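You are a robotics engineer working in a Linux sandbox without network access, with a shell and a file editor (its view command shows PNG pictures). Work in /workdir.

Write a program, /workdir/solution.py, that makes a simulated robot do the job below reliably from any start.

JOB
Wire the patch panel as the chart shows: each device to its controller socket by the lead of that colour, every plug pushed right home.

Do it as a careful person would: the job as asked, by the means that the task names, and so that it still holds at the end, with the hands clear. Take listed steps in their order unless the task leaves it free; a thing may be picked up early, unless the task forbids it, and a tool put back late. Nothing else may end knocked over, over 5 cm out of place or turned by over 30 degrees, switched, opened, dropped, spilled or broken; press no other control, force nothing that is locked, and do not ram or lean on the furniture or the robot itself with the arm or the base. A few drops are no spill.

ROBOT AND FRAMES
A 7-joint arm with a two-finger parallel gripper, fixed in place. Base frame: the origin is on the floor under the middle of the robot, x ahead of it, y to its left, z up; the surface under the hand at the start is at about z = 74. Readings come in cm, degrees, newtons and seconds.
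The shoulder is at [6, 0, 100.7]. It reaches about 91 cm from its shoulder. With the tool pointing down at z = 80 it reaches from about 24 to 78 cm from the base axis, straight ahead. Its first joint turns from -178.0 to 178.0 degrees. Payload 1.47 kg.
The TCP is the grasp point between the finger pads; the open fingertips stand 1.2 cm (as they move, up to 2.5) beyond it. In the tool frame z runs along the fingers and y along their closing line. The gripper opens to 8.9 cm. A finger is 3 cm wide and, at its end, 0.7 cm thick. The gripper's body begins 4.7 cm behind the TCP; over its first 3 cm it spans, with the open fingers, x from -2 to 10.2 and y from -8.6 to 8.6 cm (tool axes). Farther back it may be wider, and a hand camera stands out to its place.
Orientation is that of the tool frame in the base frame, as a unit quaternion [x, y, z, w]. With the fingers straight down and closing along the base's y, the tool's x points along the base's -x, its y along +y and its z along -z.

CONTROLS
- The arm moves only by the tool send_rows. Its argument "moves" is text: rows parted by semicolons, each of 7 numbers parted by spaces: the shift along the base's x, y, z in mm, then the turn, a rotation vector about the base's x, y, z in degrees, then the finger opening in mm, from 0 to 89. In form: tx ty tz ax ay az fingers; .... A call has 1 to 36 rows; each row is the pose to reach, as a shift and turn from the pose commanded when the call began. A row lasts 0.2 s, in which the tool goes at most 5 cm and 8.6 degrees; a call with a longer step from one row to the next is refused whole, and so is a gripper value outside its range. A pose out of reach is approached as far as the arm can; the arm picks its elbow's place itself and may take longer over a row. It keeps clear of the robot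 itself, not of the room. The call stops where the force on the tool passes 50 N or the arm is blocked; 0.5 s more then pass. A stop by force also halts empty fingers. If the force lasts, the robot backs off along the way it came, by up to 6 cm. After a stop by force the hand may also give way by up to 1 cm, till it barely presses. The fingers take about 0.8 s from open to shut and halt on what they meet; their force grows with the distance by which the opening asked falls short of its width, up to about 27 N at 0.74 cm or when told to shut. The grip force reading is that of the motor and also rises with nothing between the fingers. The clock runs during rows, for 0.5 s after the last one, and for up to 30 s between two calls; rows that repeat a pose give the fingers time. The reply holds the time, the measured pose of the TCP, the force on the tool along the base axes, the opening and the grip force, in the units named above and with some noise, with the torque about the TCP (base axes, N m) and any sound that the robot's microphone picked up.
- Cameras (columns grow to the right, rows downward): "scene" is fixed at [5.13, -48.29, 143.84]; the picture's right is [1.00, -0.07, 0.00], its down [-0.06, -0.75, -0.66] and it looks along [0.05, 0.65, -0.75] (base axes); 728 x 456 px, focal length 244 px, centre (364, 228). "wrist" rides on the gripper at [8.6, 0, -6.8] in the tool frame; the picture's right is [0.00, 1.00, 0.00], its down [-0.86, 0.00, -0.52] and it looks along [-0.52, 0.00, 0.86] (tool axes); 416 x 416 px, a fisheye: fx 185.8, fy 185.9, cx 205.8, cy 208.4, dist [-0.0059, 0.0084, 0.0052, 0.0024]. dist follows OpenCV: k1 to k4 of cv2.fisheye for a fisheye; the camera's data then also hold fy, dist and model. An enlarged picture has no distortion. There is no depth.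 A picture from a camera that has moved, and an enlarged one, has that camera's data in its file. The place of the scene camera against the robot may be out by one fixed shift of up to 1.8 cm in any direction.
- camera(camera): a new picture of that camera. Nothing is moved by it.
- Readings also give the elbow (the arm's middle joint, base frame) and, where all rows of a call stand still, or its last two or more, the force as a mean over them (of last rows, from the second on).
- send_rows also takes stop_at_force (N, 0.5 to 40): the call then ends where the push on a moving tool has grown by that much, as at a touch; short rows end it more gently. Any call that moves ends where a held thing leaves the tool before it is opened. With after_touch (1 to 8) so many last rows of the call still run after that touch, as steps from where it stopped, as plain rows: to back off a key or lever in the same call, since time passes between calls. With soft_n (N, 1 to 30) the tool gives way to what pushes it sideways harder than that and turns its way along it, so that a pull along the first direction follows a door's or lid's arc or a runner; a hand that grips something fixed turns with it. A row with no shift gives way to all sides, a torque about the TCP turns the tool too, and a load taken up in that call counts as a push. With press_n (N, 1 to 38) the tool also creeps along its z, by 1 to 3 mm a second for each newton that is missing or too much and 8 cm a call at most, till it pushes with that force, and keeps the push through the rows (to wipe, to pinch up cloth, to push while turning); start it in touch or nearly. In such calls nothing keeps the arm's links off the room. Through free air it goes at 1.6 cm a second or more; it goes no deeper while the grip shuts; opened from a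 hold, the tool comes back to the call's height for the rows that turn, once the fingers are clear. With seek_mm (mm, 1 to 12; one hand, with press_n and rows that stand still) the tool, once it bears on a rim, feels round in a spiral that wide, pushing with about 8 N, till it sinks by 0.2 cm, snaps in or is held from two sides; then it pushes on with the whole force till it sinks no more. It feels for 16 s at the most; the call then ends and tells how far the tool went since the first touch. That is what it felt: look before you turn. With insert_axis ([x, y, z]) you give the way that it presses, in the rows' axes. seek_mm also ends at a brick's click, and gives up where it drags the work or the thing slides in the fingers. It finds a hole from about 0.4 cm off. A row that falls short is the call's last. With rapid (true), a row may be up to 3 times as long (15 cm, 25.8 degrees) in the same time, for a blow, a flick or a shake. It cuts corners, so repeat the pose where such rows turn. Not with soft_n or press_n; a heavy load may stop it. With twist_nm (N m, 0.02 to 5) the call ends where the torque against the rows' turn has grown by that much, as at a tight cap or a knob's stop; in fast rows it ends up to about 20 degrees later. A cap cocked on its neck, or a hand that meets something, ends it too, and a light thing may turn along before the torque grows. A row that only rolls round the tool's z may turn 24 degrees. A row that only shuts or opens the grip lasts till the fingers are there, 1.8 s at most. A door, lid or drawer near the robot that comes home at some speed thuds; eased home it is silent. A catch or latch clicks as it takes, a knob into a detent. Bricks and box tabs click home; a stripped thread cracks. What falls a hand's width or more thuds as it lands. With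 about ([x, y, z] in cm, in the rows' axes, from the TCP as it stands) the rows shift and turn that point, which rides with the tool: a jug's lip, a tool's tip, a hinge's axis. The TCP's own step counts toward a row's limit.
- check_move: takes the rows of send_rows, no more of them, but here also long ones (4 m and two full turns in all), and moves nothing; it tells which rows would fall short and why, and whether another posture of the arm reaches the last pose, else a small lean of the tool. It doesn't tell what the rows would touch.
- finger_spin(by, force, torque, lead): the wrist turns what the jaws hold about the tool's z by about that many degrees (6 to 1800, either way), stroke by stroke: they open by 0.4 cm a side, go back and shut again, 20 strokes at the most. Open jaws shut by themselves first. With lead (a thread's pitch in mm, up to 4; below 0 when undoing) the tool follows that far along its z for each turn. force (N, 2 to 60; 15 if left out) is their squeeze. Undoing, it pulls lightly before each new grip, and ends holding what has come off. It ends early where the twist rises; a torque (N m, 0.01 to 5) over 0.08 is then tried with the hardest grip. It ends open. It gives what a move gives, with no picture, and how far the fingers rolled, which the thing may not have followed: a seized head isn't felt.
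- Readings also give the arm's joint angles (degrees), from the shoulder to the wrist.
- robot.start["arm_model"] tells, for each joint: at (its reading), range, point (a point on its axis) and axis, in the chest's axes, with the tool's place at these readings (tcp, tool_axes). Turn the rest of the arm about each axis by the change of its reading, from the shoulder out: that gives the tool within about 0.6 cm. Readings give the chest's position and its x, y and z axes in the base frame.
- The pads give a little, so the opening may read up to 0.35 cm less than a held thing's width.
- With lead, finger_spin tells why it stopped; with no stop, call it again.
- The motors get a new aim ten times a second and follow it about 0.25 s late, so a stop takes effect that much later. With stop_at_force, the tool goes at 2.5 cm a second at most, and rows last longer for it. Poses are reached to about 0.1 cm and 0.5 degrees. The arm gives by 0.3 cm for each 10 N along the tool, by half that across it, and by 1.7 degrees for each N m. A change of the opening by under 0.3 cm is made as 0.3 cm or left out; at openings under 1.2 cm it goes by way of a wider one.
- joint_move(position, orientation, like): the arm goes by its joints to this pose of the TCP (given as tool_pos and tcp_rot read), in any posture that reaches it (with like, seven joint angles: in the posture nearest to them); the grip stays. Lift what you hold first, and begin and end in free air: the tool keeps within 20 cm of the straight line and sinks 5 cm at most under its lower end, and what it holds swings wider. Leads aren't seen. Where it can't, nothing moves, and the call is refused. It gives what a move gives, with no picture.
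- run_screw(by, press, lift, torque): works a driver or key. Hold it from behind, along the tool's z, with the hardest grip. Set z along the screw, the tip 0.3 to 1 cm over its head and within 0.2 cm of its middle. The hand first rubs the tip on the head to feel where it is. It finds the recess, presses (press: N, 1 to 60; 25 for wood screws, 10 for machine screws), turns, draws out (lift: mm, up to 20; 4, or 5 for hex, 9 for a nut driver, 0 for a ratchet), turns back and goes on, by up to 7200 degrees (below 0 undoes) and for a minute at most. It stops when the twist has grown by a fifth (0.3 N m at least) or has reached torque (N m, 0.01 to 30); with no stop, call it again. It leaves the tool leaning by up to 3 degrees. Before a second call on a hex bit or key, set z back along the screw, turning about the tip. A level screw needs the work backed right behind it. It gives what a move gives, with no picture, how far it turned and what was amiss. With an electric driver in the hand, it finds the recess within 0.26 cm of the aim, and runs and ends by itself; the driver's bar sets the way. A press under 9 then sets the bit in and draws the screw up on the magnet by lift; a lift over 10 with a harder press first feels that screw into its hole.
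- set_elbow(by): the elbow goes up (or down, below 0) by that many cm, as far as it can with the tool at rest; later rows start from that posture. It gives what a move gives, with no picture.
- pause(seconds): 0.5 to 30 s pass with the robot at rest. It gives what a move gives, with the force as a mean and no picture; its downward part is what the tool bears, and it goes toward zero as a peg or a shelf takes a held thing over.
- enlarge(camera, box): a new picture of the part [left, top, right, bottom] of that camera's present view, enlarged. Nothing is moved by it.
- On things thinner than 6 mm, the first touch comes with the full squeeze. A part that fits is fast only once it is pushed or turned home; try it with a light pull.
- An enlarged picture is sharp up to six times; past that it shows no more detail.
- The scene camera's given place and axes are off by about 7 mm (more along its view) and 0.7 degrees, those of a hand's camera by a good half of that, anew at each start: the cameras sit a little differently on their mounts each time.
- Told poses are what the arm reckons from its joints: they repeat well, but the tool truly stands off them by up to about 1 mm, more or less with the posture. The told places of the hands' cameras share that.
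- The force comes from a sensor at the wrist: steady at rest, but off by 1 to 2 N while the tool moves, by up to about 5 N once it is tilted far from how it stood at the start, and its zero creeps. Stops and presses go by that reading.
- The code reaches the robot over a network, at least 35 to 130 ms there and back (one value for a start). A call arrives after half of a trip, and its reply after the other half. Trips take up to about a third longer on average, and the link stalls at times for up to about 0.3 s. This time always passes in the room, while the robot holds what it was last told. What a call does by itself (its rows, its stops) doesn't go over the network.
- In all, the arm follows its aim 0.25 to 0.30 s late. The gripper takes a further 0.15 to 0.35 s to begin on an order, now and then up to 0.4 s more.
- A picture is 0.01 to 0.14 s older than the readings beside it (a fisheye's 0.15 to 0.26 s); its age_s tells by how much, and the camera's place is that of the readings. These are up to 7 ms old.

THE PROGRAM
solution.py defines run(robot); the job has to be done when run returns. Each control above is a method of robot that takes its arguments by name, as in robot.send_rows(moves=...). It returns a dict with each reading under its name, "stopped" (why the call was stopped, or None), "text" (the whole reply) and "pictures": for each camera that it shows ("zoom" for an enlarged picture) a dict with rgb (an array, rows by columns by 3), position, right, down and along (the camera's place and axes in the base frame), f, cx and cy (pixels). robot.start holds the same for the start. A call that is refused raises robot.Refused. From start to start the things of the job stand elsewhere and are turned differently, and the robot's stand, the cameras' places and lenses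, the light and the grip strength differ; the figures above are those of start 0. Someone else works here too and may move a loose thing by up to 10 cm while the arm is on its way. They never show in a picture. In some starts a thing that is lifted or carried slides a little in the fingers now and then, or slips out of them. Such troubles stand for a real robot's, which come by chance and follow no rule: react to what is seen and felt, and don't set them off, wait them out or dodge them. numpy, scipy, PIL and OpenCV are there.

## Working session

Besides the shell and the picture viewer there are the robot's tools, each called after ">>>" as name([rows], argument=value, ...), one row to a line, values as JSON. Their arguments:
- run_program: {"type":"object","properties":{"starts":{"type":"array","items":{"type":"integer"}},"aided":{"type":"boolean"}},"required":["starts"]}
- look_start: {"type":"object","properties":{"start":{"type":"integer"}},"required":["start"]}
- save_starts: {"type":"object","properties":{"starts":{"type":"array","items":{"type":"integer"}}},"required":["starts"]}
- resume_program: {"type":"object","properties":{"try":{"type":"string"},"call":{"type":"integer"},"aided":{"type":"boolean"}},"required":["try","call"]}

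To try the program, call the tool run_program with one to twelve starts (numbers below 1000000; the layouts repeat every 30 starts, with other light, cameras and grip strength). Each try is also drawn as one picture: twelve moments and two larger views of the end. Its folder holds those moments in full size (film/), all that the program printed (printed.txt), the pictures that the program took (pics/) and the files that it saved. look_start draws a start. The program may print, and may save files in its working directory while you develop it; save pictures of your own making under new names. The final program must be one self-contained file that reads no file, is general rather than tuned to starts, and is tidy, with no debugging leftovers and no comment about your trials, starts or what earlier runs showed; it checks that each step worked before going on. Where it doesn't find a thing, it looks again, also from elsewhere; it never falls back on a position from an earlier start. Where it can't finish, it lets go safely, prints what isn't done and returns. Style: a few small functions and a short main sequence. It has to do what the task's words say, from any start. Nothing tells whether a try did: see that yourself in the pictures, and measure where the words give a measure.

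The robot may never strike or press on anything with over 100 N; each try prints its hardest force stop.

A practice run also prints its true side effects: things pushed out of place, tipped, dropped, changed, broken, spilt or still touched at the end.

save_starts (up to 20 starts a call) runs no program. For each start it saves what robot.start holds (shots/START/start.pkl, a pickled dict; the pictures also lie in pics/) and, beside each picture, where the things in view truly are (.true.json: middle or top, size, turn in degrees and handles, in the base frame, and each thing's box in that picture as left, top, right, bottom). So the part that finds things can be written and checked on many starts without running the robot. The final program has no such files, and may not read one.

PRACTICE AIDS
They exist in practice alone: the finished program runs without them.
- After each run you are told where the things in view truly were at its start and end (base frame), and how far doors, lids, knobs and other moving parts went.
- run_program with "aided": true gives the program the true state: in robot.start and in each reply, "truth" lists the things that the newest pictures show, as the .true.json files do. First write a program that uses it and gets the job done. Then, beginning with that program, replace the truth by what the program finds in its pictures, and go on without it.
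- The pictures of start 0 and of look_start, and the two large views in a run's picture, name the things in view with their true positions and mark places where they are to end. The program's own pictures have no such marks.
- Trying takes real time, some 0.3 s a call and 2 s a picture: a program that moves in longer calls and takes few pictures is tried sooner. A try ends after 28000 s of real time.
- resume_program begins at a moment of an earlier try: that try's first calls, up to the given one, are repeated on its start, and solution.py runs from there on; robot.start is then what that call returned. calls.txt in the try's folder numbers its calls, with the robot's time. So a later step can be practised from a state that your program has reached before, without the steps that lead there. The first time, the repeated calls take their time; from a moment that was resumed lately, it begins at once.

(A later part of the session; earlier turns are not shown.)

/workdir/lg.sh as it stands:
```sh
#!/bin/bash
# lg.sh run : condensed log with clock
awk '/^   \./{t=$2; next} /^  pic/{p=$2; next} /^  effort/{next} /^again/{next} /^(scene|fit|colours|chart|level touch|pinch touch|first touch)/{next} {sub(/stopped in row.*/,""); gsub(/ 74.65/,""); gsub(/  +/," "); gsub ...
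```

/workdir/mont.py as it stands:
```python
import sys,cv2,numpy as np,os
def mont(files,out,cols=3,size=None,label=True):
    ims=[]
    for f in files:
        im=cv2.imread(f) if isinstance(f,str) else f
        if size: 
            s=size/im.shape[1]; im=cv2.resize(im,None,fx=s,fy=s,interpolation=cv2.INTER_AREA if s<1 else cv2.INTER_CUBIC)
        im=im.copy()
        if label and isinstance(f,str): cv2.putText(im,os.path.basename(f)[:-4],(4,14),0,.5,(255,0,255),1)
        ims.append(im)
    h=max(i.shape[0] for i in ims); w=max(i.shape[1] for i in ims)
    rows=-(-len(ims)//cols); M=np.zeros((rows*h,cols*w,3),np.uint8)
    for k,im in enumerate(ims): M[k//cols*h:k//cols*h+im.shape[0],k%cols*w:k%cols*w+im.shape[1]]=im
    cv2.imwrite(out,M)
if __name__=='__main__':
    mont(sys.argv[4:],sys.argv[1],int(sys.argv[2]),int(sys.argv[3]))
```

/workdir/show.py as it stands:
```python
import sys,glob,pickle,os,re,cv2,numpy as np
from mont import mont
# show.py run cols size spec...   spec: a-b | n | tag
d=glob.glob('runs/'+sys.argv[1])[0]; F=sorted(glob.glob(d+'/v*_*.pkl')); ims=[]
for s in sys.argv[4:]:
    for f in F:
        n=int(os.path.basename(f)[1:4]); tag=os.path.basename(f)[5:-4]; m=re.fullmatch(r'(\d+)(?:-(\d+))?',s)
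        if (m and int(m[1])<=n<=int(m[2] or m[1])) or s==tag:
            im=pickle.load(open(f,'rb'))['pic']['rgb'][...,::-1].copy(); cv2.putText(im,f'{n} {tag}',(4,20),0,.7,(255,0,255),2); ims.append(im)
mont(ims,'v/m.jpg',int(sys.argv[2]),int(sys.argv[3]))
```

```bash
cd /workdir && python show.py 016_start6 3 500 7-9 && cp v/m.jpg v/a.jpg && python show.py 016_start13 3 500 7-9 && cp v/m.jpg v/b.jpg && python show.py 016_start8 4 400 15 16 20 21 65 66 67 68 && ./lg.sh 016_start1
```

```text
50 p11 PLUG <red [40.03 20.03] 150 1.00> (0, 1)
50 p11 place [ 38.93 -10.8 ] -112 0.61 20
60 p13 pinch [-30. 0. 0.] [0. 0. 0. 0. 0. 0.]
80 p14 laid 1.36 0.41
80 p14 ready <red [ 38.9 -10.39 ] -111 0.97> 0.0 -110.64
88 p15 ready <red [ 38.9 -10.57 ] -111 0.97> 0.0 -110.54
94 p16 held 1.29 0.03 -0.01 0.95 0.9
100 p17 ring (0, 1) [-0.02 -0. 0. ] 1.0
106 p17 SEAT False 0.01 0.08:4 0.09:8
136 p19 SEAT True 0.57 0.29:3 0.38:4 0.46:5 0.73:4 0.80:8 0.83:9 0.88:10 0.93:14 0.98:16 1.38:12*
148 p21 PLUG <red [42.13 27.25] 110 1.00> (1, 0)
148 p21 ready <red [42.13 27.25] 110 1.00> 0.0 110.0
154 p22 ready <red [42.11 27.28] 109 0.96> 0.0 109.22
160 p23 held 1.33 -0.03 -0.05 1.68 0.93
178 p24 ring (1, 0) [-0.22 0.14 0. ] 0.93
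184 p24 SEAT False 0.0 0.31:3 0.30:7
217 p26 SEAT True 0.72 0.30:3 0.55:2 0.63:4 0.90:3 0.91:6 0.92:9 0.93:12 1.00:14 1.03:15 1.24:15 1.63:12*
237 p30 PLUG <green [61.35 36.81] 170 0.97> (0, 5)
237 p30 place [ 38.84 -31.8 ] -112 1.91 20
245 p32 pinch [-14. 0. 0.] [0.01 0.02 0.01 0.04 0. 0.05]
267 p33 laid 0.19 0.13
267 p33 ready <green [ 38.92 -31.69 ] -112 0.97> 0.0 -111.81
275 p34 ready <green [ 38.9 -31.86 ] -112 0.97> 0.0 -111.65
282 p35 held 1.29 0.0 0.01 -0.43 0.9
288 p36 ring (0, 5) [ 0.05 -0.04 0. ] 1.0
304 p36 SEAT True 0.57 0.33:3 0.43:5 0.71:2 0.76:4 0.81:6 0.88:10 0.93:11 0.97:14 1.40:9* 1.40:12
316 p38 PLUG <green [44.64 5.76] 100 0.94> (1, 3)
316 p38 ready <green [44.64 5.76] 100 0.94> 0.0 94.0
321 p39 ready <green [44.55 5.95] 95 0.96> 0.0 95.01
328 p40 held 1.29 -0.03 0.03 -0.16 0.93
348 p41 ring (1, 3) [-0.14 0.12 0. ] 1.0
365 p41 SEAT True 0.59 0.47:2 0.60:4 0.91:2 0.95:4 1.01:6 1.04:9 1.12:11 1.14:13 1.15:14 1.61:10* 1.61:14
388 p45 PLUG <yellow [ 46.81 -24.16 ] 150 1.00> (0, 0)
388 p45 place [39.1 25.2 ] 112 1.29 20
394 p47 pinch [-30. 0. 0.] [0. 0. 0. 0. 0. 0.]
415 p48 laid 138.26 5.5
415 p48 ready <yellow [33.68 24.26] -110 0.60> 0.0 -109.74
420 p49 STUCK the yellow lead is not where it was
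442 p53 PLUG <blue [ 63.75 -34.63 ] 180 1.00> (0, 3)
442 p53 place [39.01 7.2 ] 112 1.52 20
450 p55 pinch [-4. 0. 0.] [0. 0.02 0. 0.01 0. 0.01]
471 p56 laid -4.96 0.12
471 p56 ready <blue [38.9 7.18] 107 0.96> 0.0 107.04
479 p57 ready <blue [38.81 7.31] 107 0.96> 0.0 107.04
485 p58 held 1.29 -0.0 -0.05 0.83 0.92
491 p59 ring (0, 3) [-0.13 0.11 0. ] 0.72
508 p59 SEAT False 0.4 0.48:3 0.60:4 0.68:6 0.97:3 1.03:7 1.10:10 1.14:12 1.16:13 1.38:13 1.40:15 1.45:19
544 p61 SEAT True 0.6 0.53:3 0.63:3 0.70:5 0.98:4 1.02:6 1.11:9 1.18:11 1.21:13 1.62:9* 1.63:13
556 p63 PLUG <blue [ 42.14 -31.22 ] -100 1.00> (1, 4)
556 p63 ready <blue [ 42.14 -31.22 ] -100 1.00> 0.0 -100.0
562 p64 ready <blue [ 42.16 -31.01 ] -100 0.97> 0.0 -99.8
568 p65 held 1.29 0.0 -0.03 0.91 0.9
586 p66 ring (1, 4) [-0.02 -0.01 0. ] 1.0
602 p66 SEAT True 0.61 0.33:2 0.40:4 0.43:5 0.76:4 0.79:6 0.86:9 0.89:10 0.95:13 1.00:15 1.41:11*
623 p70 PLUG <white [51.95 14.3 ] -150 0.95> (0, 4)
623 p70 place [ 38.86 -25.8 ] -112 1.15 20
630 p72 pinch [ 35. -12. -10.] [0. 0. 0. 0.01 0. 0.01]
640 p72 STUCK the white lead did not stay in the hand
653 p76 PLUG <white [31.14 3.09] 160 0.96> (0, 4)
653 p76 ready <white [31.14 3.09] 160 0.96> 0.0 160.0
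659 p77 ready <white [31.22 2.95] 157 0.90> 0.01 157.21
665 p78 held 1.29 0.04 -0.29 14.92 0.71
668 p79 ready <white [31.21 3. ] 157 0.89> 0.0 157.39
674 p80 held 1.29 0.03 -0.36 14.53 0.76
677 p81 ready <white [31.23 3.12] 157 0.90> 0.0 156.83
683 p82 held 1.29 0.04 -0.36 15.22 0.73
686 p82 STUCK the white plug could not be taken straight
706 p86 PLUG <white [37.07 9.66] 100 0.96> (0, 4)
706 p86 place [ 38.86 -25.8 ] -112 0.67 20
714 p88 pinch [-80. 0. 0.] [0. 0. 0. 0.01 0. 0.01]
736 p89 laid -1.57 0.63
736 p89 ready <white [ 39.49 -25.71 ] -114 0.89> 0.0 -113.57
744 p90 ready <white [ 39.43 -25.87 ] -114 0.86> 0.0 -113.62
750 p91 held 1.29 -0.04 -0.15 8.51 0.71
753 p92 ready <white [ 39.43 -25.83 ] -114 0.86> 0.0 -113.83
759 p93 held 1.29 -0.02 0.02 0.58 0.71
765 p94 ring (0, 4) [ 0.04 -0.03 0. ] 1.0
781 p94 SEAT True 0.59 0.31:2 0.41:4 0.69:2 0.79:5 0.83:7 0.89:10 0.93:12 0.98:14 1.41:9* 1.42:12
793 p96 PLUG <white [39.58 6.02] 140 0.93> (1, 5)
793 p96 ready <white [39.58 6.02] 140 0.93> 0.0 134.0
799 p97 ready <white [39.61 5.98] 137 0.88> 0.0 131.1
805 p98 held 1.29 0.12 -0.39 15.12 0.79
808 p99 ready <white [39.62 6.13] 136 0.88> 0.0 130.11
814 p100 held 1.33 0.15 -0.32 17.27 0.76
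816 p101 ready <white [39.64 6.28] 135 0.88> 0.01 128.72
822 p102 held 1.29 0.11 -0.41 14.29 0.78
825 p102 STUCK the white plug could not be taken straight
838 p104 PLUG <white [39.88 6.58] 130 0.95> (1, 5)
838 p104 ready <white [39.88 6.58] 130 0.95> 0.0 130.0
844 p105 ready <white [39.72 6.56] 132 0.88> 0.0 132.34
850 p106 held 1.29 -0.02 -0.38 15.36 0.77
853 p107 ready <white [39.82 6.54] 132 0.88> 0.0 132.5
859 p108 held 1.29 -0.01 -0.3 14.25 0.76
862 p109 ready <white [39.84 6.46] 133 0.88> 0.0 126.66
868 p110 held 1.29 0.15 -0.35 14.67 0.77
870 p110 STUCK the white plug could not be taken straight
886 p113 PLUG <white [49.01 -7.95] -60 0.66> (1, 5)
886 p113 ready <white [49.01 -7.95] -60 0.66> 0.1 -54.0
892 p114 STUCK the white lead is not where it was
916 p119 PLUG <white [39.86 6.72] 130 0.96> (1, 5)
916 p119 ready <white [39.86 6.72] 130 0.96> 0.0 130.0
922 p120 ready <white [39.91 6.65] 132 0.88> 0.0 131.74
928 p121 held 1.29 0.07 -0.37 15.58 0.77
931 p122 ready <white [40. 6.69] 133 0.87> 0.0 126.5
937 p123 held 1.33 0.15 -0.28 16.58 0.72
940 p124 ready <white [40. 6.86] 131 0.88> 0.0 131.0
946 p125 held 1.29 0.06 -0.36 16.15 0.75
948 p125 STUCK the white plug could not be taken straight
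983 p130 UNPLUG (0, 4) [-0.06 -0.05 0.01] 1.29
993 p130 place [ 35.89 -19.79 ] -112.0 2.35 20
1009 p130 STUCK the white lead has to be begun again
1024 p134 PLUG <white [ 34.89 -21.88 ] -120 0.94> (0, 4)
1024 p134 ready <white [ 34.89 -21.88 ] -120 0.94> 0.0 -120.0
1030 p135 ready <white [ 35.07 -21.64 ] -117 0.87> 0.0 -116.56
1036 p136 held 1.29 0.04 -0.26 16.97 0.8
1039 p137 ready <white [ 35.02 -21.59 ] -117 0.86> 0.0 -117.0
1045 p138 held 1.29 0.0 -0.3 13.95 0.8
1048 p139 ready <white [ 34.99 -21.58 ] -119 0.87> 0.0 -118.68
1054 p140 held 1.29 -0.0 -0.18 15.51 0.78
1056 p140 STUCK the white plug could not be taken straight
1078 p144 PLUG <black [ 49.27 -40.42 ] -140 0.93> (0, 2)
1078 p144 place [38.94 -7.8 ] 112 5.13 20
1085 p146 pinch [38. 0. 0.] [0.03 0.02 0.01 0.02 0. 0.05]
1106 p147 laid 7.38 1.07
1106 p147 ready <black [38.7 -6.76] 119 0.97> 0.0 119.38
1114 p148 ready <black [38.62 -6.63] 120 0.96> 0.0 119.5
1120 p149 held 1.29 -0.04 -0.02 0.81 0.85
1126 p150 ring (0, 2) [-0.08 0.04 0. ] 0.8
1145 p150 SEAT True 0.46 -0.04:2 0.02:4 0.48:0 0.54:3 0.89:2 0.92:4 0.96:6 1.00:9 1.09:11 1.11:13 1.31:13 1.42:15*
1157 p152 PLUG <black [ 44.36 -31.14 ] -100 0.92> (1, 1)
1157 p152 ready <black [ 44.36 -31.14 ] -100 0.92> 0.0 -100.0
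1163 p153 ready <black [ 44.59 -30.93 ] -96 0.96> 0.0 -95.94
1169 p154 held 1.29 0.02 -0.02 1.16 0.9
1188 p155 ring (1, 1) [-0.15 0.08 0. ] 1.0
1204 p155 SEAT True 0.58 0.26:2 0.36:4 0.43:6 0.69:3 0.74:6 0.81:9 0.85:10 0.92:13 1.32:8* 1.33:12
1227 p159 PLUG <white [ 34.75 -21.68 ] -120 0.95> (0, 4)
1227 p159 place [38.99 1.2 ] 112 0.56 20
1235 p161 pinch [61. 0. 0.] [0. 0.04 0.03 0.04 0.02 0.01]
1255 p162 laid -21.34 0.2
1255 p162 ready <white [38.83 1.32] 91 0.88> 0.0 90.66
1264 p163 ready <white [38.88 1.42] 90 0.88> 0.0 90.33
1270 p164 held 1.29 0.04 0.15 -9.57 0.7
1273 p165 ready <white [38.88 1.47] 90 0.89> 0.0 90.08
1279 p166 held 1.29 0.01 -0.02 2.46 0.68
1284 p167 ring (0, 4) [-0.11 0.11 0. ] 0.9
1291 p167 SEAT False 0.0 0.25:3 0.26:7
1307 p169 SEAT False -0.02 0.25:3 0.26:6
1319 p170 SEAT False -0.02 0.28:3 0.29:7
1341 p171 SEAT False 0.24 0.41:1 0.55:2 0.67:4 0.93:3 0.97:7 0.97:9 1.02:12 1.06:14 1.14:16 1.21:18 1.26:20
1370 p173 SEAT False 0.2 0.43:2 0.60:3 0.66:5 0.95:4 0.97:7 0.97:11 0.97:14 1.00:16 1.07:17 1.12:19 1.17:22
1385 p175 STUCK the white plug did not go home
1385 p175 place [36. 4.21] 112.0 1.83 20
1418 p179 PLUG <white [36.25 5.4 ] 150 0.96> (0, 4)
1418 p179 ready <white [36.25 5.4 ] 150 0.96> 0.0 150.0
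1424 p180 ready <white [36.32 5.28] 145 0.89> 0.0 145.03
1430 p181 held 1.29 0.02 -0.3 15.24 0.78
1433 p182 ready <white [36.34 5.37] 148 0.89> 0.0 147.83
1439 p183 held 1.29 -0.01 -0.36 13.95 0.75
1442 p184 ready <white [36.32 5.32] 145 0.88> 0.0 144.67
1448 p185 held 1.29 -0.01 -0.34 14.17 0.79
1451 p185 STUCK the white plug could not be taken straight
1473 p189 PLUG <white [ 38.2 -26.64 ] -110 0.96> (0, 4)
1473 p189 place [38.99 1.2 ] 112 1.09 20
1481 p191 pinch [71. 0. 0.] [0.01 0.05 0.01 0.02 0.05 0.03]
1502 p192 laid -1.5 0.27
1502 p192 ready <white [38.72 1.17] 111 0.88> 0.0 110.5
1510 p193 ready <white [38.69 1.31] 111 0.89> 0.0 110.73
1516 p194 held 1.29 -0.01 -0.28 15.23 0.74
1519 p195 ready <white [38.65 1.31] 110 0.88> 0.0 110.32
1525 p196 held 1.29 -0.03 -0.27 15.64 0.72
1528 p197 ready <white [38.65 1.3 ] 110 0.89> 0.0 109.57
1534 p198 held 1.29 -0.03 -0.1 1.08 0.67
1540 p199 ring (0, 4) [-0.03 0.04 0. ] 0.85
1546 p199 SEAT False -0.01 0.23:4 0.24:6
1562 p201 SEAT False -0.01 0.24:3 0.24:7
1574 p202 SEAT False 0.01 0.23:3 0.24:8
1596 p203 SEAT True 0.72 0.50:2 0.61:3 0.67:5 0.95:3 0.95:8 0.97:10 1.01:12 1.08:13 1.14:14 1.25:17 1.68:13*
1599 p203 SNAG 0 [ 0.43 -0.77 -1.76]
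```

View /workdir/v/a.jpg

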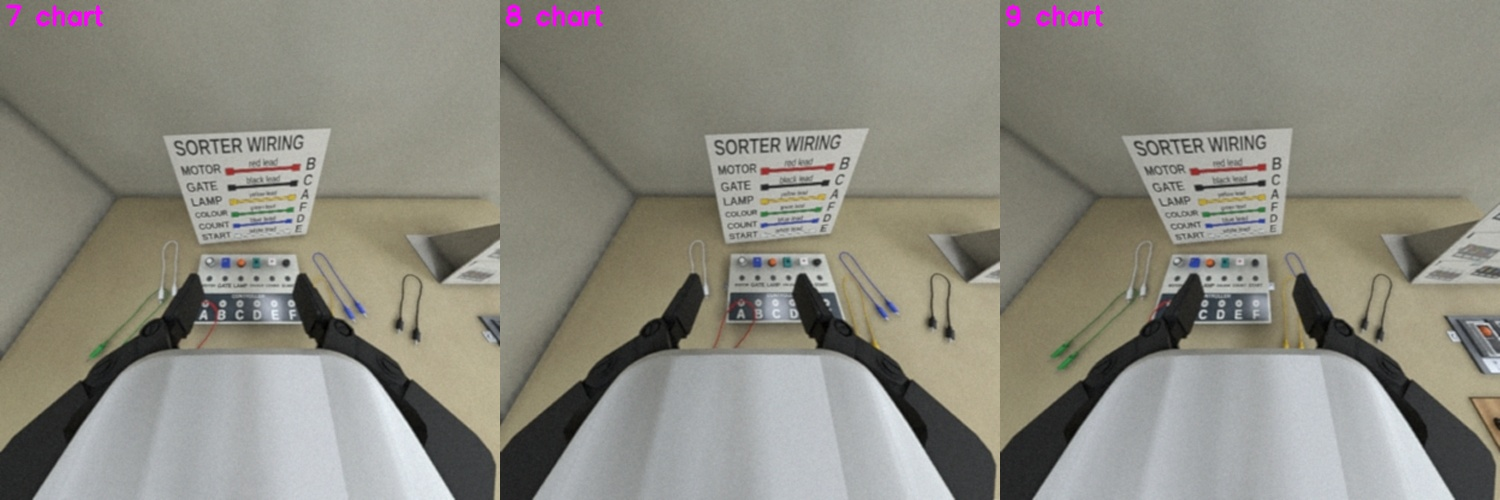

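View /workdir/v/m.jpg

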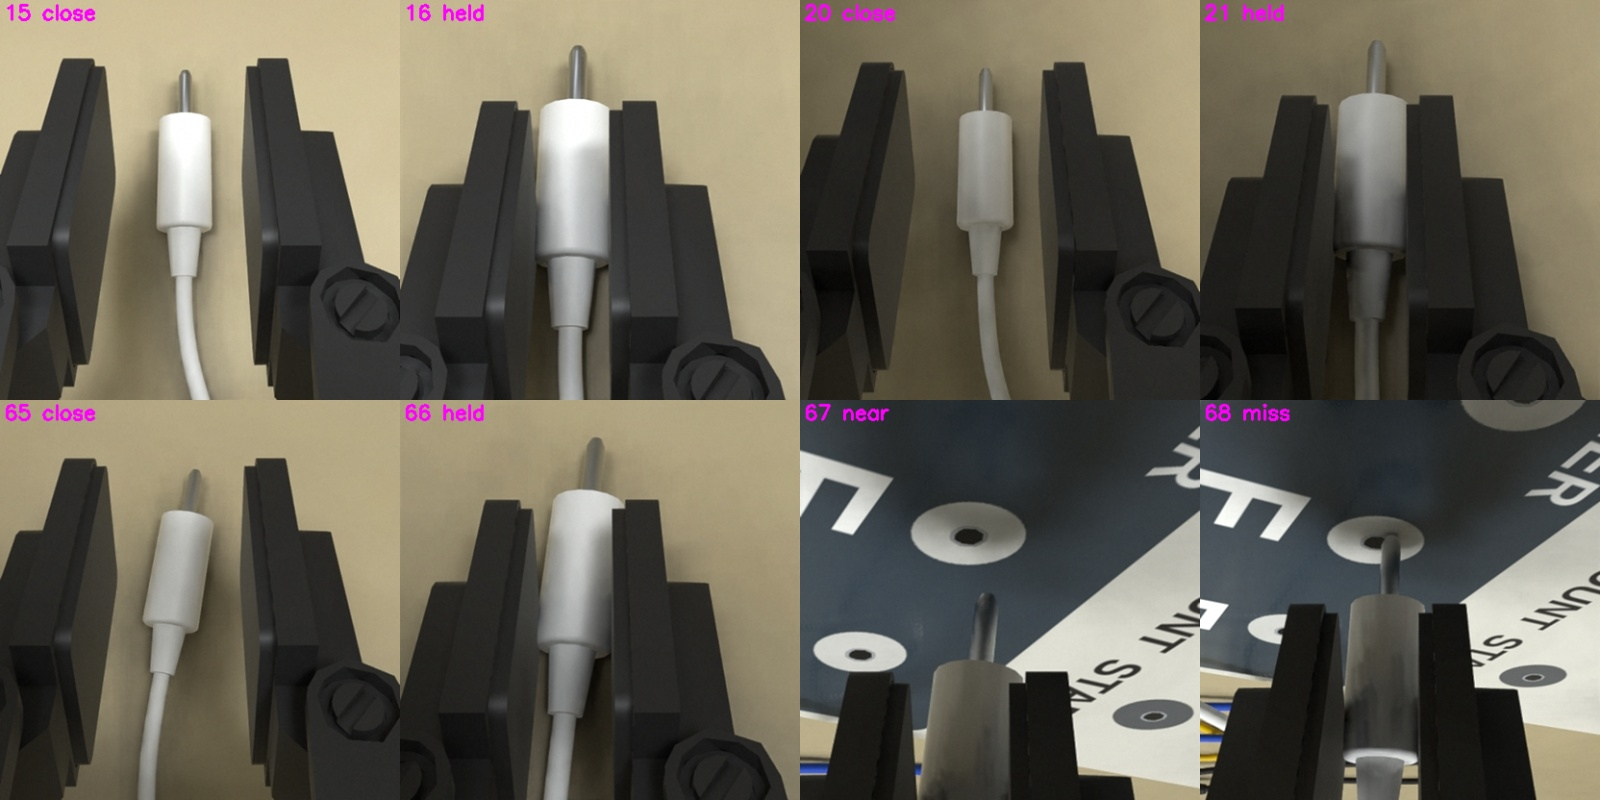

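```bash
cd /workdir && python show.py 016_start0 5 380 16-21 103-111 160-167 && cp v/m.jpg v/a.jpg && python show.py 016_start1 5 380 16-19 23-26 58-61 166-175 198-203 && ./lg.sh 016_start3
```

```text
49 p11 PLUG <yellow [37.03 -6.73] -150 1.00> (0, 0)
49 p11 place [33.83 25.99] 112 1.08 20
57 p13 pinch [30. 0. 0.] [0. 0. 0. 0. 0. 0.]
78 p14 laid 11.33 0.25
78 p14 ready <yellow [33.65 25.82] 123 0.98> 0.0 123.33
87 p15 ready <yellow [33.69 25.81] 123 0.96> 0.0 123.19
93 p16 held 1.27 0.04 0.08 0.87 0.89
99 p17 ring (0, 0) [-0.01 0. 0. ] 1.0
116 p17 SEAT True 0.62 0.22:2 0.45:3 0.52:5 0.81:2 0.87:5 0.92:7 1.03:11 1.05:13 1.10:15 1.53:10* 1.55:15
129 p19 PLUG <yellow [34.85 -6.12] -80 0.99> (1, 2)
129 p19 ready <yellow [34.85 -6.12] -80 0.99> 0.0 -80.0
135 p20 ready <yellow [35.03 -6.11] -75 0.97> 0.0 -81.37
141 p21 held 1.33 0.04 -0.15 1.12 0.91
160 p22 ring (1, 2) [-0.03 0. 0. ] 0.88
177 p22 SEAT True 0.61 0.35:2 0.40:4 0.50:5 0.81:3 0.86:7 0.90:8 0.95:11 0.98:13 1.04:14 1.47:10* 1.47:14
200 p26 PLUG <blue [ 44.23 -17.03 ] 150 1.00> (0, 3)
200 p26 place [ 33.84 -13.01 ] -112 1.51 20
207 p28 pinch [-32. 0. 0.] [0. 0. 0. 0. 0. 0.]
229 p29 laid -8.95 0.17
229 p29 ready <blue [ 33.77 -12.86 ] -121 0.98> 0.0 -120.95
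238 p30 ready <blue [ 33.72 -12.87 ] -121 0.97> 0.01 -120.96
244 p31 held 1.27 -0.04 -0.09 -0.75 0.9
250 p32 ring (0, 3) [0. 0.01 0. ] 0.88
267 p32 SEAT True 0.61 0.29:2 0.47:3 0.76:2 0.85:4 0.93:8 0.97:10 1.04:12 1.10:15 1.28:15 1.53:13*
279 p34 PLUG <blue [37.88 12.73] 140 0.99> (1, 4)
279 p34 ready <blue [37.88 12.73] 140 0.99> 0.09 None
279 p34 place [30.83 22.99] 125.0 1.18 20
286 p36 pinch [-39. 0. 0.] [0.06 0.07 0.09 0.12 0.06 0.09]
289 p36 STUCK the fingers found no room beside the blue lead
302 p38 PLUG <blue [37.88 12.73] 140 0.99> (1, 4)
302 p38 ready <blue [37.88 12.73] 140 0.99> 0.09 None
302 p38 place [30.83 16.99] 125.0 1.4 20
308 p40 pinch [-39. 0. 0.] [0.07 0.11 0.09 0.14 0.06 0.12]
311 p40 STUCK the fingers found no room beside the blue lead
336 p45 PLUG <blue [37.88 12.73] 140 0.99> (1, 4)
336 p45 ready <blue [37.88 12.73] 140 0.99> 0.09 None
336 p45 place [30.83 16.99] 125.0 1.71 20
343 p47 pinch [-39. 0. 0.] [0.1 0.08 0.09 0.12 0.06 0.13]
346 p47 STUCK the fingers found no room beside the blue lead
383 p52 UNPLUG (0, 3) [0.01 0.02 0.04] 1.27
394 p52 place [ 33.84 -19.01 ] -112.0 2.29 20
410 p52 STUCK the blue lead has to be begun again
426 p56 PLUG <blue [38.3 3.66] 120 1.00> (0, 3)
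426 p56 place [30.84 -7.01] -112 2.2 20
433 p58 pinch [-61. 0. 0.] [0. 0. 0. 0. 0. 0.]
455 p59 laid 14.67 0.34
455 p59 ready <blue [30.63 -7.28] -97 0.95> 0.0 -97.33
463 p60 ready <blue [30.7 -7.32] -99 0.98> 0.0 -98.76
469 p61 held 1.27 -0.1 -0.15 0.42 0.91
475 p62 ring (0, 3) [-0.06 0.01 0. ] 1.0
492 p62 SEAT True 1.19 0.39:3 0.51:6 0.56:10 0.76:8 0.79:14 0.85:18 0.97:19 1.17:19 1.68:9* 1.70:15
505 p64 PLUG <blue [40.76 12.56] 40 1.00> (1, 4)
505 p64 ready <blue [40.76 12.56] 40 1.00> 0.04 None
505 p64 place [30.83 22.99] 125.0 1.41 20
511 p66 pinch [36. 0. 0.] [0.06 0.08 0.04 0.1 0.01 0.11]
529 p67 laid -9.74 0.96
529 p67 ready <blue [30.19 23.7 ] 115 0.95> 0.0 115.26
534 p68 ready <blue [30.09 23.83] 115 0.96> 0.0 115.02
540 p69 held 1.33 -0.02 0.09 -2.16 0.91
560 p70 ring (1, 4) [-0.07 -0.04 0. ] 1.0
577 p70 SEAT True 0.68 0.49:2 0.58:4 0.62:5 0.89:5 0.90:8 0.94:11 1.06:12 1.08:16 1.59:9* 1.59:14
601 p74 PLUG <green [40.46 37.79] 180 1.00> (0, 5)
601 p74 place [ 33.84 -22.01 ] -112 1.17 20
610 p76 pinch [-1. 0. 0.] [0. 0. 0. 0. 0. 0.]
633 p77 laid 1.7 0.19
633 p77 ready <green [ 33.78 -21.83 ] -110 0.97> 0.0 -110.3
641 p78 ready <green [ 33.81 -21.87 ] -110 0.97> 0.0 -110.23
648 p79 held 1.27 0.02 -0.1 0.9 0.9
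653 p80 ring (0, 5) [ 0.04 -0.02 0. ] 1.0
670 p80 SEAT True 0.61 0.37:2 0.44:4 0.75:3 0.81:4 0.89:7 0.93:9 1.00:12 1.08:15 1.49:9* 1.49:14
683 p82 PLUG <green [40.56 16.53] 90 1.00> (1, 3)
683 p82 ready <green [40.56 16.53] 90 1.00> 0.28 None
683 p82 place [30.83 13.99] 124.87 1.17 20
689 p84 pinch [90. 0. 0.] [0.1 0.1 0.08 0.16 0.11 0.22]
692 p84 STUCK the fingers found no room beside the green lead
705 p86 PLUG <green [40.98 16.33] 90 1.00> (1, 3)
705 p86 ready <green [40.98 16.33] 90 1.00> 0.24 None
705 p86 place [30.83 13.99] 124.87 1.31 20
712 p88 pinch [92. 0. 0.] [0.07 0.1 0.1 0.2 0.11 0.23]
715 p88 STUCK the fingers found no room beside the green lead
738 p93 PLUG <green [40.98 16.29] 90 1.00> (1, 3)
738 p93 ready <green [40.98 16.29] 90 1.00> 0.24 None
738 p93 place [30.83 10.99] 125.0 1.7 20
745 p95 pinch [92. 0. 0.] [0.13 0.11 0.11 0.23 0.11 0.25]
762 p96 laid -3.37 0.57
762 p96 ready <green [30.5 10.53] 122 0.94> 0.0 121.63
767 p97 ready <green [30.49 10.59] 122 0.97> 0.0 121.57
773 p98 held 1.27 0.03 0.06 -0.11 0.9
794 p99 ring (1, 3) [-0.1 0.01 0. ] 0.52
813 p99 SEAT False 0.53 0.37:1 0.50:4 0.56:6 0.86:4 0.92:7 0.96:9 1.06:12 1.13:12 1.27:13 1.32:17 1.37:19 1.53:19
846 p101 SEAT True 0.56 0.61:2 0.71:3 0.77:5 1.04:4 1.08:7 1.12:10 1.18:12 1.31:14 1.34:15 1.47:18 1.55:18 1.66:21*
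867 p105 PLUG <red [37.17 28.57] -120 0.99> (0, 1)
867 p105 place [30.84 -1.01] -112 0.64 20
874 p107 pinch [61. 0. 0.] [0. 0. 0. 0. 0. 0.]
895 p108 laid 6.82 0.12
895 p108 ready <red [30.95 -1.04] -105 0.97> 0.0 -105.18
903 p109 ready <red [30.98 -1.05] -105 0.97> 0.01 -104.87
909 p110 held 1.27 -0.01 -0.09 0.92 0.9
915 p111 ring (0, 1) [-0.06 -0.02 0. ] 1.0
931 p111 SEAT True 0.64 0.28:1 0.37:3 0.48:6 0.80:4 0.83:8 0.93:10 1.01:10 1.05:14 1.46:9* 1.46:16
944 p113 PLUG <red [45.28 24.42] 30 0.99> (1, 0)
944 p113 ready <red [45.28 24.42] 30 0.99> 0.08 None
944 p113 place [33.83 34.99] 118.14 1.08 20
951 p115 pinch [27. 0. 0.] [0.07 0.08 0.06 0.08 0.03 0.07]
968 p116 laid -0.23 1.24
968 p116 ready <red [33.19 36.05] 118 0.94> 0.0 117.91
973 p117 ready <red [33.16 36.11] 118 0.96> 0.0 118.01
980 p118 held 1.27 -0.01 0.05 -1.25 0.91
998 p119 ring (1, 0) [0.01 0.03 0. ] 1.0
1016 p119 SEAT True 0.65 0.33:1 0.46:4 0.52:5 0.83:4 0.91:7 0.96:9 1.00:10 1.05:13 1.09:14 1.56:10* 1.56:13
1038 p123 PLUG <black [ 46.67 -37.17 ] -150 0.93> (0, 2)
1038 p123 place [33.83 25.99] 112 2.04 20
1045 p125 pinch [27. 0. 0.] [0. 0.01 0. 0.01 0. 0.02]
1068 p126 laid -0.83 0.03
1068 p126 ready <black [33.85 26.02] 111 0.95> 0.0 111.17
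1076 p127 ready <black [33.81 26.05] 112 0.95> 0.0 112.07
1082 p128 held 1.27 -0.08 0.11 -1.93 0.88
1088 p129 ring (0, 2) [-0.01 0.01 0. ] 1.0
1095 p129 SEAT False -0.02 0.21:3 0.23:8
1116 p131 SEAT False -0.0 0.23:4 0.23:8
1136 p132 SEAT False 0.28 0.40:-1 0.53:5 0.56:8 0.58:10 0.62:13 0.66:15 0.72:18 0.84:19
1166 p134 SEAT False 0.11 0.64:3 0.67:4 0.71:8 0.76:12 0.77:13 0.80:16 0.87:20
1184 p136 STUCK the black plug did not go home
1184 p136 place [33.83 25.99] 112.0 2.5 20
1216 p140 PLUG <black [29.27 -8.62] -100 0.93> (0, 2)
1216 p140 ready <black [29.27 -8.62] -100 0.93> 0.0 -100.0
1223 p141 ready <black [29.31 -8.26] -102 0.96> 0.0 -101.76
1229 p142 held 1.27 0.0 -0.06 -0.29 0.88
1235 p143 ring (0, 2) [-0.04 -0.05 0. ] 1.0
1251 p143 SEAT True 0.61 0.22:1 0.39:3 0.65:2 0.74:3 0.81:6 0.88:9 0.94:13 0.99:15 1.42:9* 1.43:16
1264 p145 PLUG <black [34.06 25.44] -160 0.90> (1, 1)
1264 p145 ready <black [34.06 25.44] -160 0.90> 0.0 -160.0
1270 p146 ready <black [34.07 25.42] -159 0.98> 0.01 -158.81
1277 p147 held 1.27 0.01 0.01 -0.0 0.88
1280 p147 REFUSED row 1 steps farther than a row can; nothing moved
1281 p147 STUCK a move was refused
1281 p147 place [30.84 -7.01] -125.0 2.32 20
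1282 p147 REFUSED row 1 steps farther than a row can; nothing moved
1282 p147 REFUSED it found no way there; nothing moved
1284 p147 REFUSED row 1 steps farther than a row can; nothing moved
```

View /workdir/v/a.jpg

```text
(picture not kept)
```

View /workdir/v/m.jpg

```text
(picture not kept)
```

```bash
cd /workdir && python show.py 016_start3 5 380 34-36 61 62 82-84 128-133 142 && cp v/m.jpg v/a.jpg && python show.py 016_start1 4 470 41-52 ; grep -n -A32 'pic 147' runs/016_start3/log.txt | cut -c1-190; grep -A22 'pic 47' runs/016_start1/log.txt | cut -c1-170;  grep -A14 'pic 72' runs/016_start1/log.txt | cut -c1-200
```

```text
1131:  pic 147 held [160, 205, 249, 294]
1132-held 1.27 0.01 0.01 -0.0 0.88
1133-   . 1280.8 [39.21 17.42 90.71] [-0.4, 1.3, -0.4] 1.27 26.6 [ -14   96  112  100  -71  156 -175]  
1134-REFUSED row 1 steps farther than a row can; nothing moved
1135-   . 1281.7 [39.23 17.4  91.72] [0.2, 1.5, -0.5] 1.27 25.6 [ -13   94  113   99  -70  156 -175]  
1136-STUCK a move was refused
1137-scene 148 fail [[58.8, 2.7, 78.8], [51.8, -7.0, 78.5], [51.8, 12.3, 78.5], [58.8, 17.0, 78.5], [51.8, 17.0, 78.5], [58.8, 7.4, 78.5], [51.8, 2.6, 78.5], [58.8, -2.2, 78.5]]
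1138-place [30.84 -7.01 74.65] -125.0 2.32 20
1139-   . 1282.8 [39.29 17.87 92.12] [0.0, 1.2, -0.7] 1.27 26.2 [ -12   94  113   98  -70  156 -175]  
1140-REFUSED row 1 steps farther than a row can; nothing moved
1141-REFUSED it found no way there; nothing moved
1142-   . 1284.5 [39.32 17.81 91.41] [0.1, 1.3, -0.9] 1.27 25.6 [ -13   94  112   99  -71  156 -176]  
1143-REFUSED row 1 steps farther than a row can; nothing moved
1144-   . 1285.5 [39.31 17.79 92.38] [0.0, 1.0, -1.1] 1.27 25.6 [ -12   93  113   98  -69  156 -175]  
  pic 47 close [154, 173, 254, 272]
again <yellow [ 46.9  -24.13  74.65] 150 0.98> -> <yellow [ 46.83 -24.18  74.65] 150 0.97>
pinch [-30.   0.   0.] [0. 0. 0. 0. 0. 0.]
   . 395.6 [ 46.84 -24.18  78.7 ] [-0.2, 0.5, 0.2] 2.07 0.1 [-29  18  -1 127   1  35  -2]  
   . 398.1 [ 46.84 -24.16  76.54] [-0.5, 0.4, 0.4] 2.04 0.0 [-29  21  -1 128   1  32  -2] row 9: the force on the tool changed by as much as was aske 
pinch touch [0.01 0.02 0.04]
   . 398.9 [ 46.85 -24.16  76.62] [-0.3, 0.3, 0.0] 2.07 0.1 [-29  21  -1 128   1  32  -2]  
   . 400.5 [ 46.85 -24.16  76.62] [-0.3, 0.2, -0.1] 1.29 27.6 [-29  21  -1 128   1  32  -2]  
   . 405.1 [ 36.88   8.41 103.13] [-0.3, 0.3, 0.1] 1.29 28.1 [-22 -36  29 134  17  79  66]  
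   . 407.7 [39.1  25.2  80.99] [-0.1, 0.4, -0.3] 1.29 27.8 [-26  13  63 139 -19  37 120]  
   . 411.6 [39.11 25.18 76.63] [-0.2, 0.1, 0.6] 1.29 27.9 [-16  21  51 139 -32  32 128] row 17: the force on the tool changed by as much as was ask 
   . 413.6 [39.11 25.18 76.63] [-0.3, 0.2, 0.1] 2.35 0.4 [-16  21  51 139 -32  32 128]  
   . 415.1 [39.09 25.19 86.58] [-0.2, 0.3, -0.5] 2.35 0.2 [-33  -5  70 137   6  45 101]  
  pic 48 close [143, 126, 264, 247]
again <yellow [39.1  25.2  74.65] 112 0.00> -> <yellow [33.68 24.26 74.65] -110 0.60>
laid 138.26 5.5
ready <yellow [33.68 24.26 74.65] -110 0.60> 0.0 -109.74
   . 416.7 [39.09 25.23 94.07] [0.0, 0.4, -0.1] 2.35 0.1 [-27 -18  61 130  18  60  91]  thud
   . 419.2 [34.39 26.33 93.99] [0.2, 0.3, -0.3] 2.35 0.1 [ 60  35  -8  84 -15 120 160]  thud, thud
   . 420.8 [34.42 26.35 80.  ] [0.3, 0.3, -0.1] 2.35 0.0 [ 59  48  -8  87 -12 105 164]  
  pic 49 close [155, 211, 253, 309]
again <yellow [33.68 24.26 74.65] -110 0.60> -> None
STUCK the yellow lead is not where it was
  pic 72 close [156, 171, 251, 266]
again <white [51.88 14.33 74.65] -145 0.85> -> <white [51.97 14.39 74.65] -145 0.88>
pinch [ 35. -12. -10.] [0.   0.   0.   0.01 0.   0.01]
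   . 631.8 [52.31 15.57 79.14] [-0.1, 0.0, 0.0] 2.18 0.1 [ 23  25   0 114 -15  52   0]  
   . 634.4 [52.15 14.97 77.  ] [-0.3, 0.0, 0.6] 2.11 0.0 [ 23  27  -1 115 -15  49   0] row 9: the force on the tool changed by as much as was aske 
pinch touch [-0.01 -0.07 -0.05]
   . 635.2 [52.17 15.   77.07] [-0.3, 0.0, 0.2] 2.11 0.1 [ 23  27  -1 115 -15  49   0]  
   . 637.0 [52.17 15.01 77.1 ] [0.0, 0.1, -0.1] 1.29 27.8 [ 23  27  -1 115 -15  49   0]  
   . 640.9 [ 36.08  -3.36 110.3 ] [-0.1, -0.2, 0.1] 0.0 20.0 [ 20 -31 -12 122 -16  95 -59] row 18: the held thing left the tool; the commanded pose is thud
STUCK the white lead did not stay in the hand
scene 73 fail [[56.8, -17.0, 78.5], [63.8, -7.4, 78.5], [63.8, 7.0, 78.5], [56.8, 2.2, 78.5], [56.8, -7.4, 78.5], [63.8, -12.2, 78.5]]
   . 642.8 [ 36.08  -3.36 110.32] [-0.1, 0.1, -0.1] 2.41 0.0 [ 20 -31 -12 122 -16  95 -59]  
   . 644.7 [36.36 -3.84 99.92] [-0.3, 0.4, 0.1] 2.41 0.1 [ -7 -48   0 155   0  58   0]  
   . 646.0 [ 36.37  -3.85 100.05] [0.0, 0.2, 0.0] 2.41 0.0 [ -7 -48   0 154   0  58   1]  
  pic 74 wide [90, 45, 318, 272]
```

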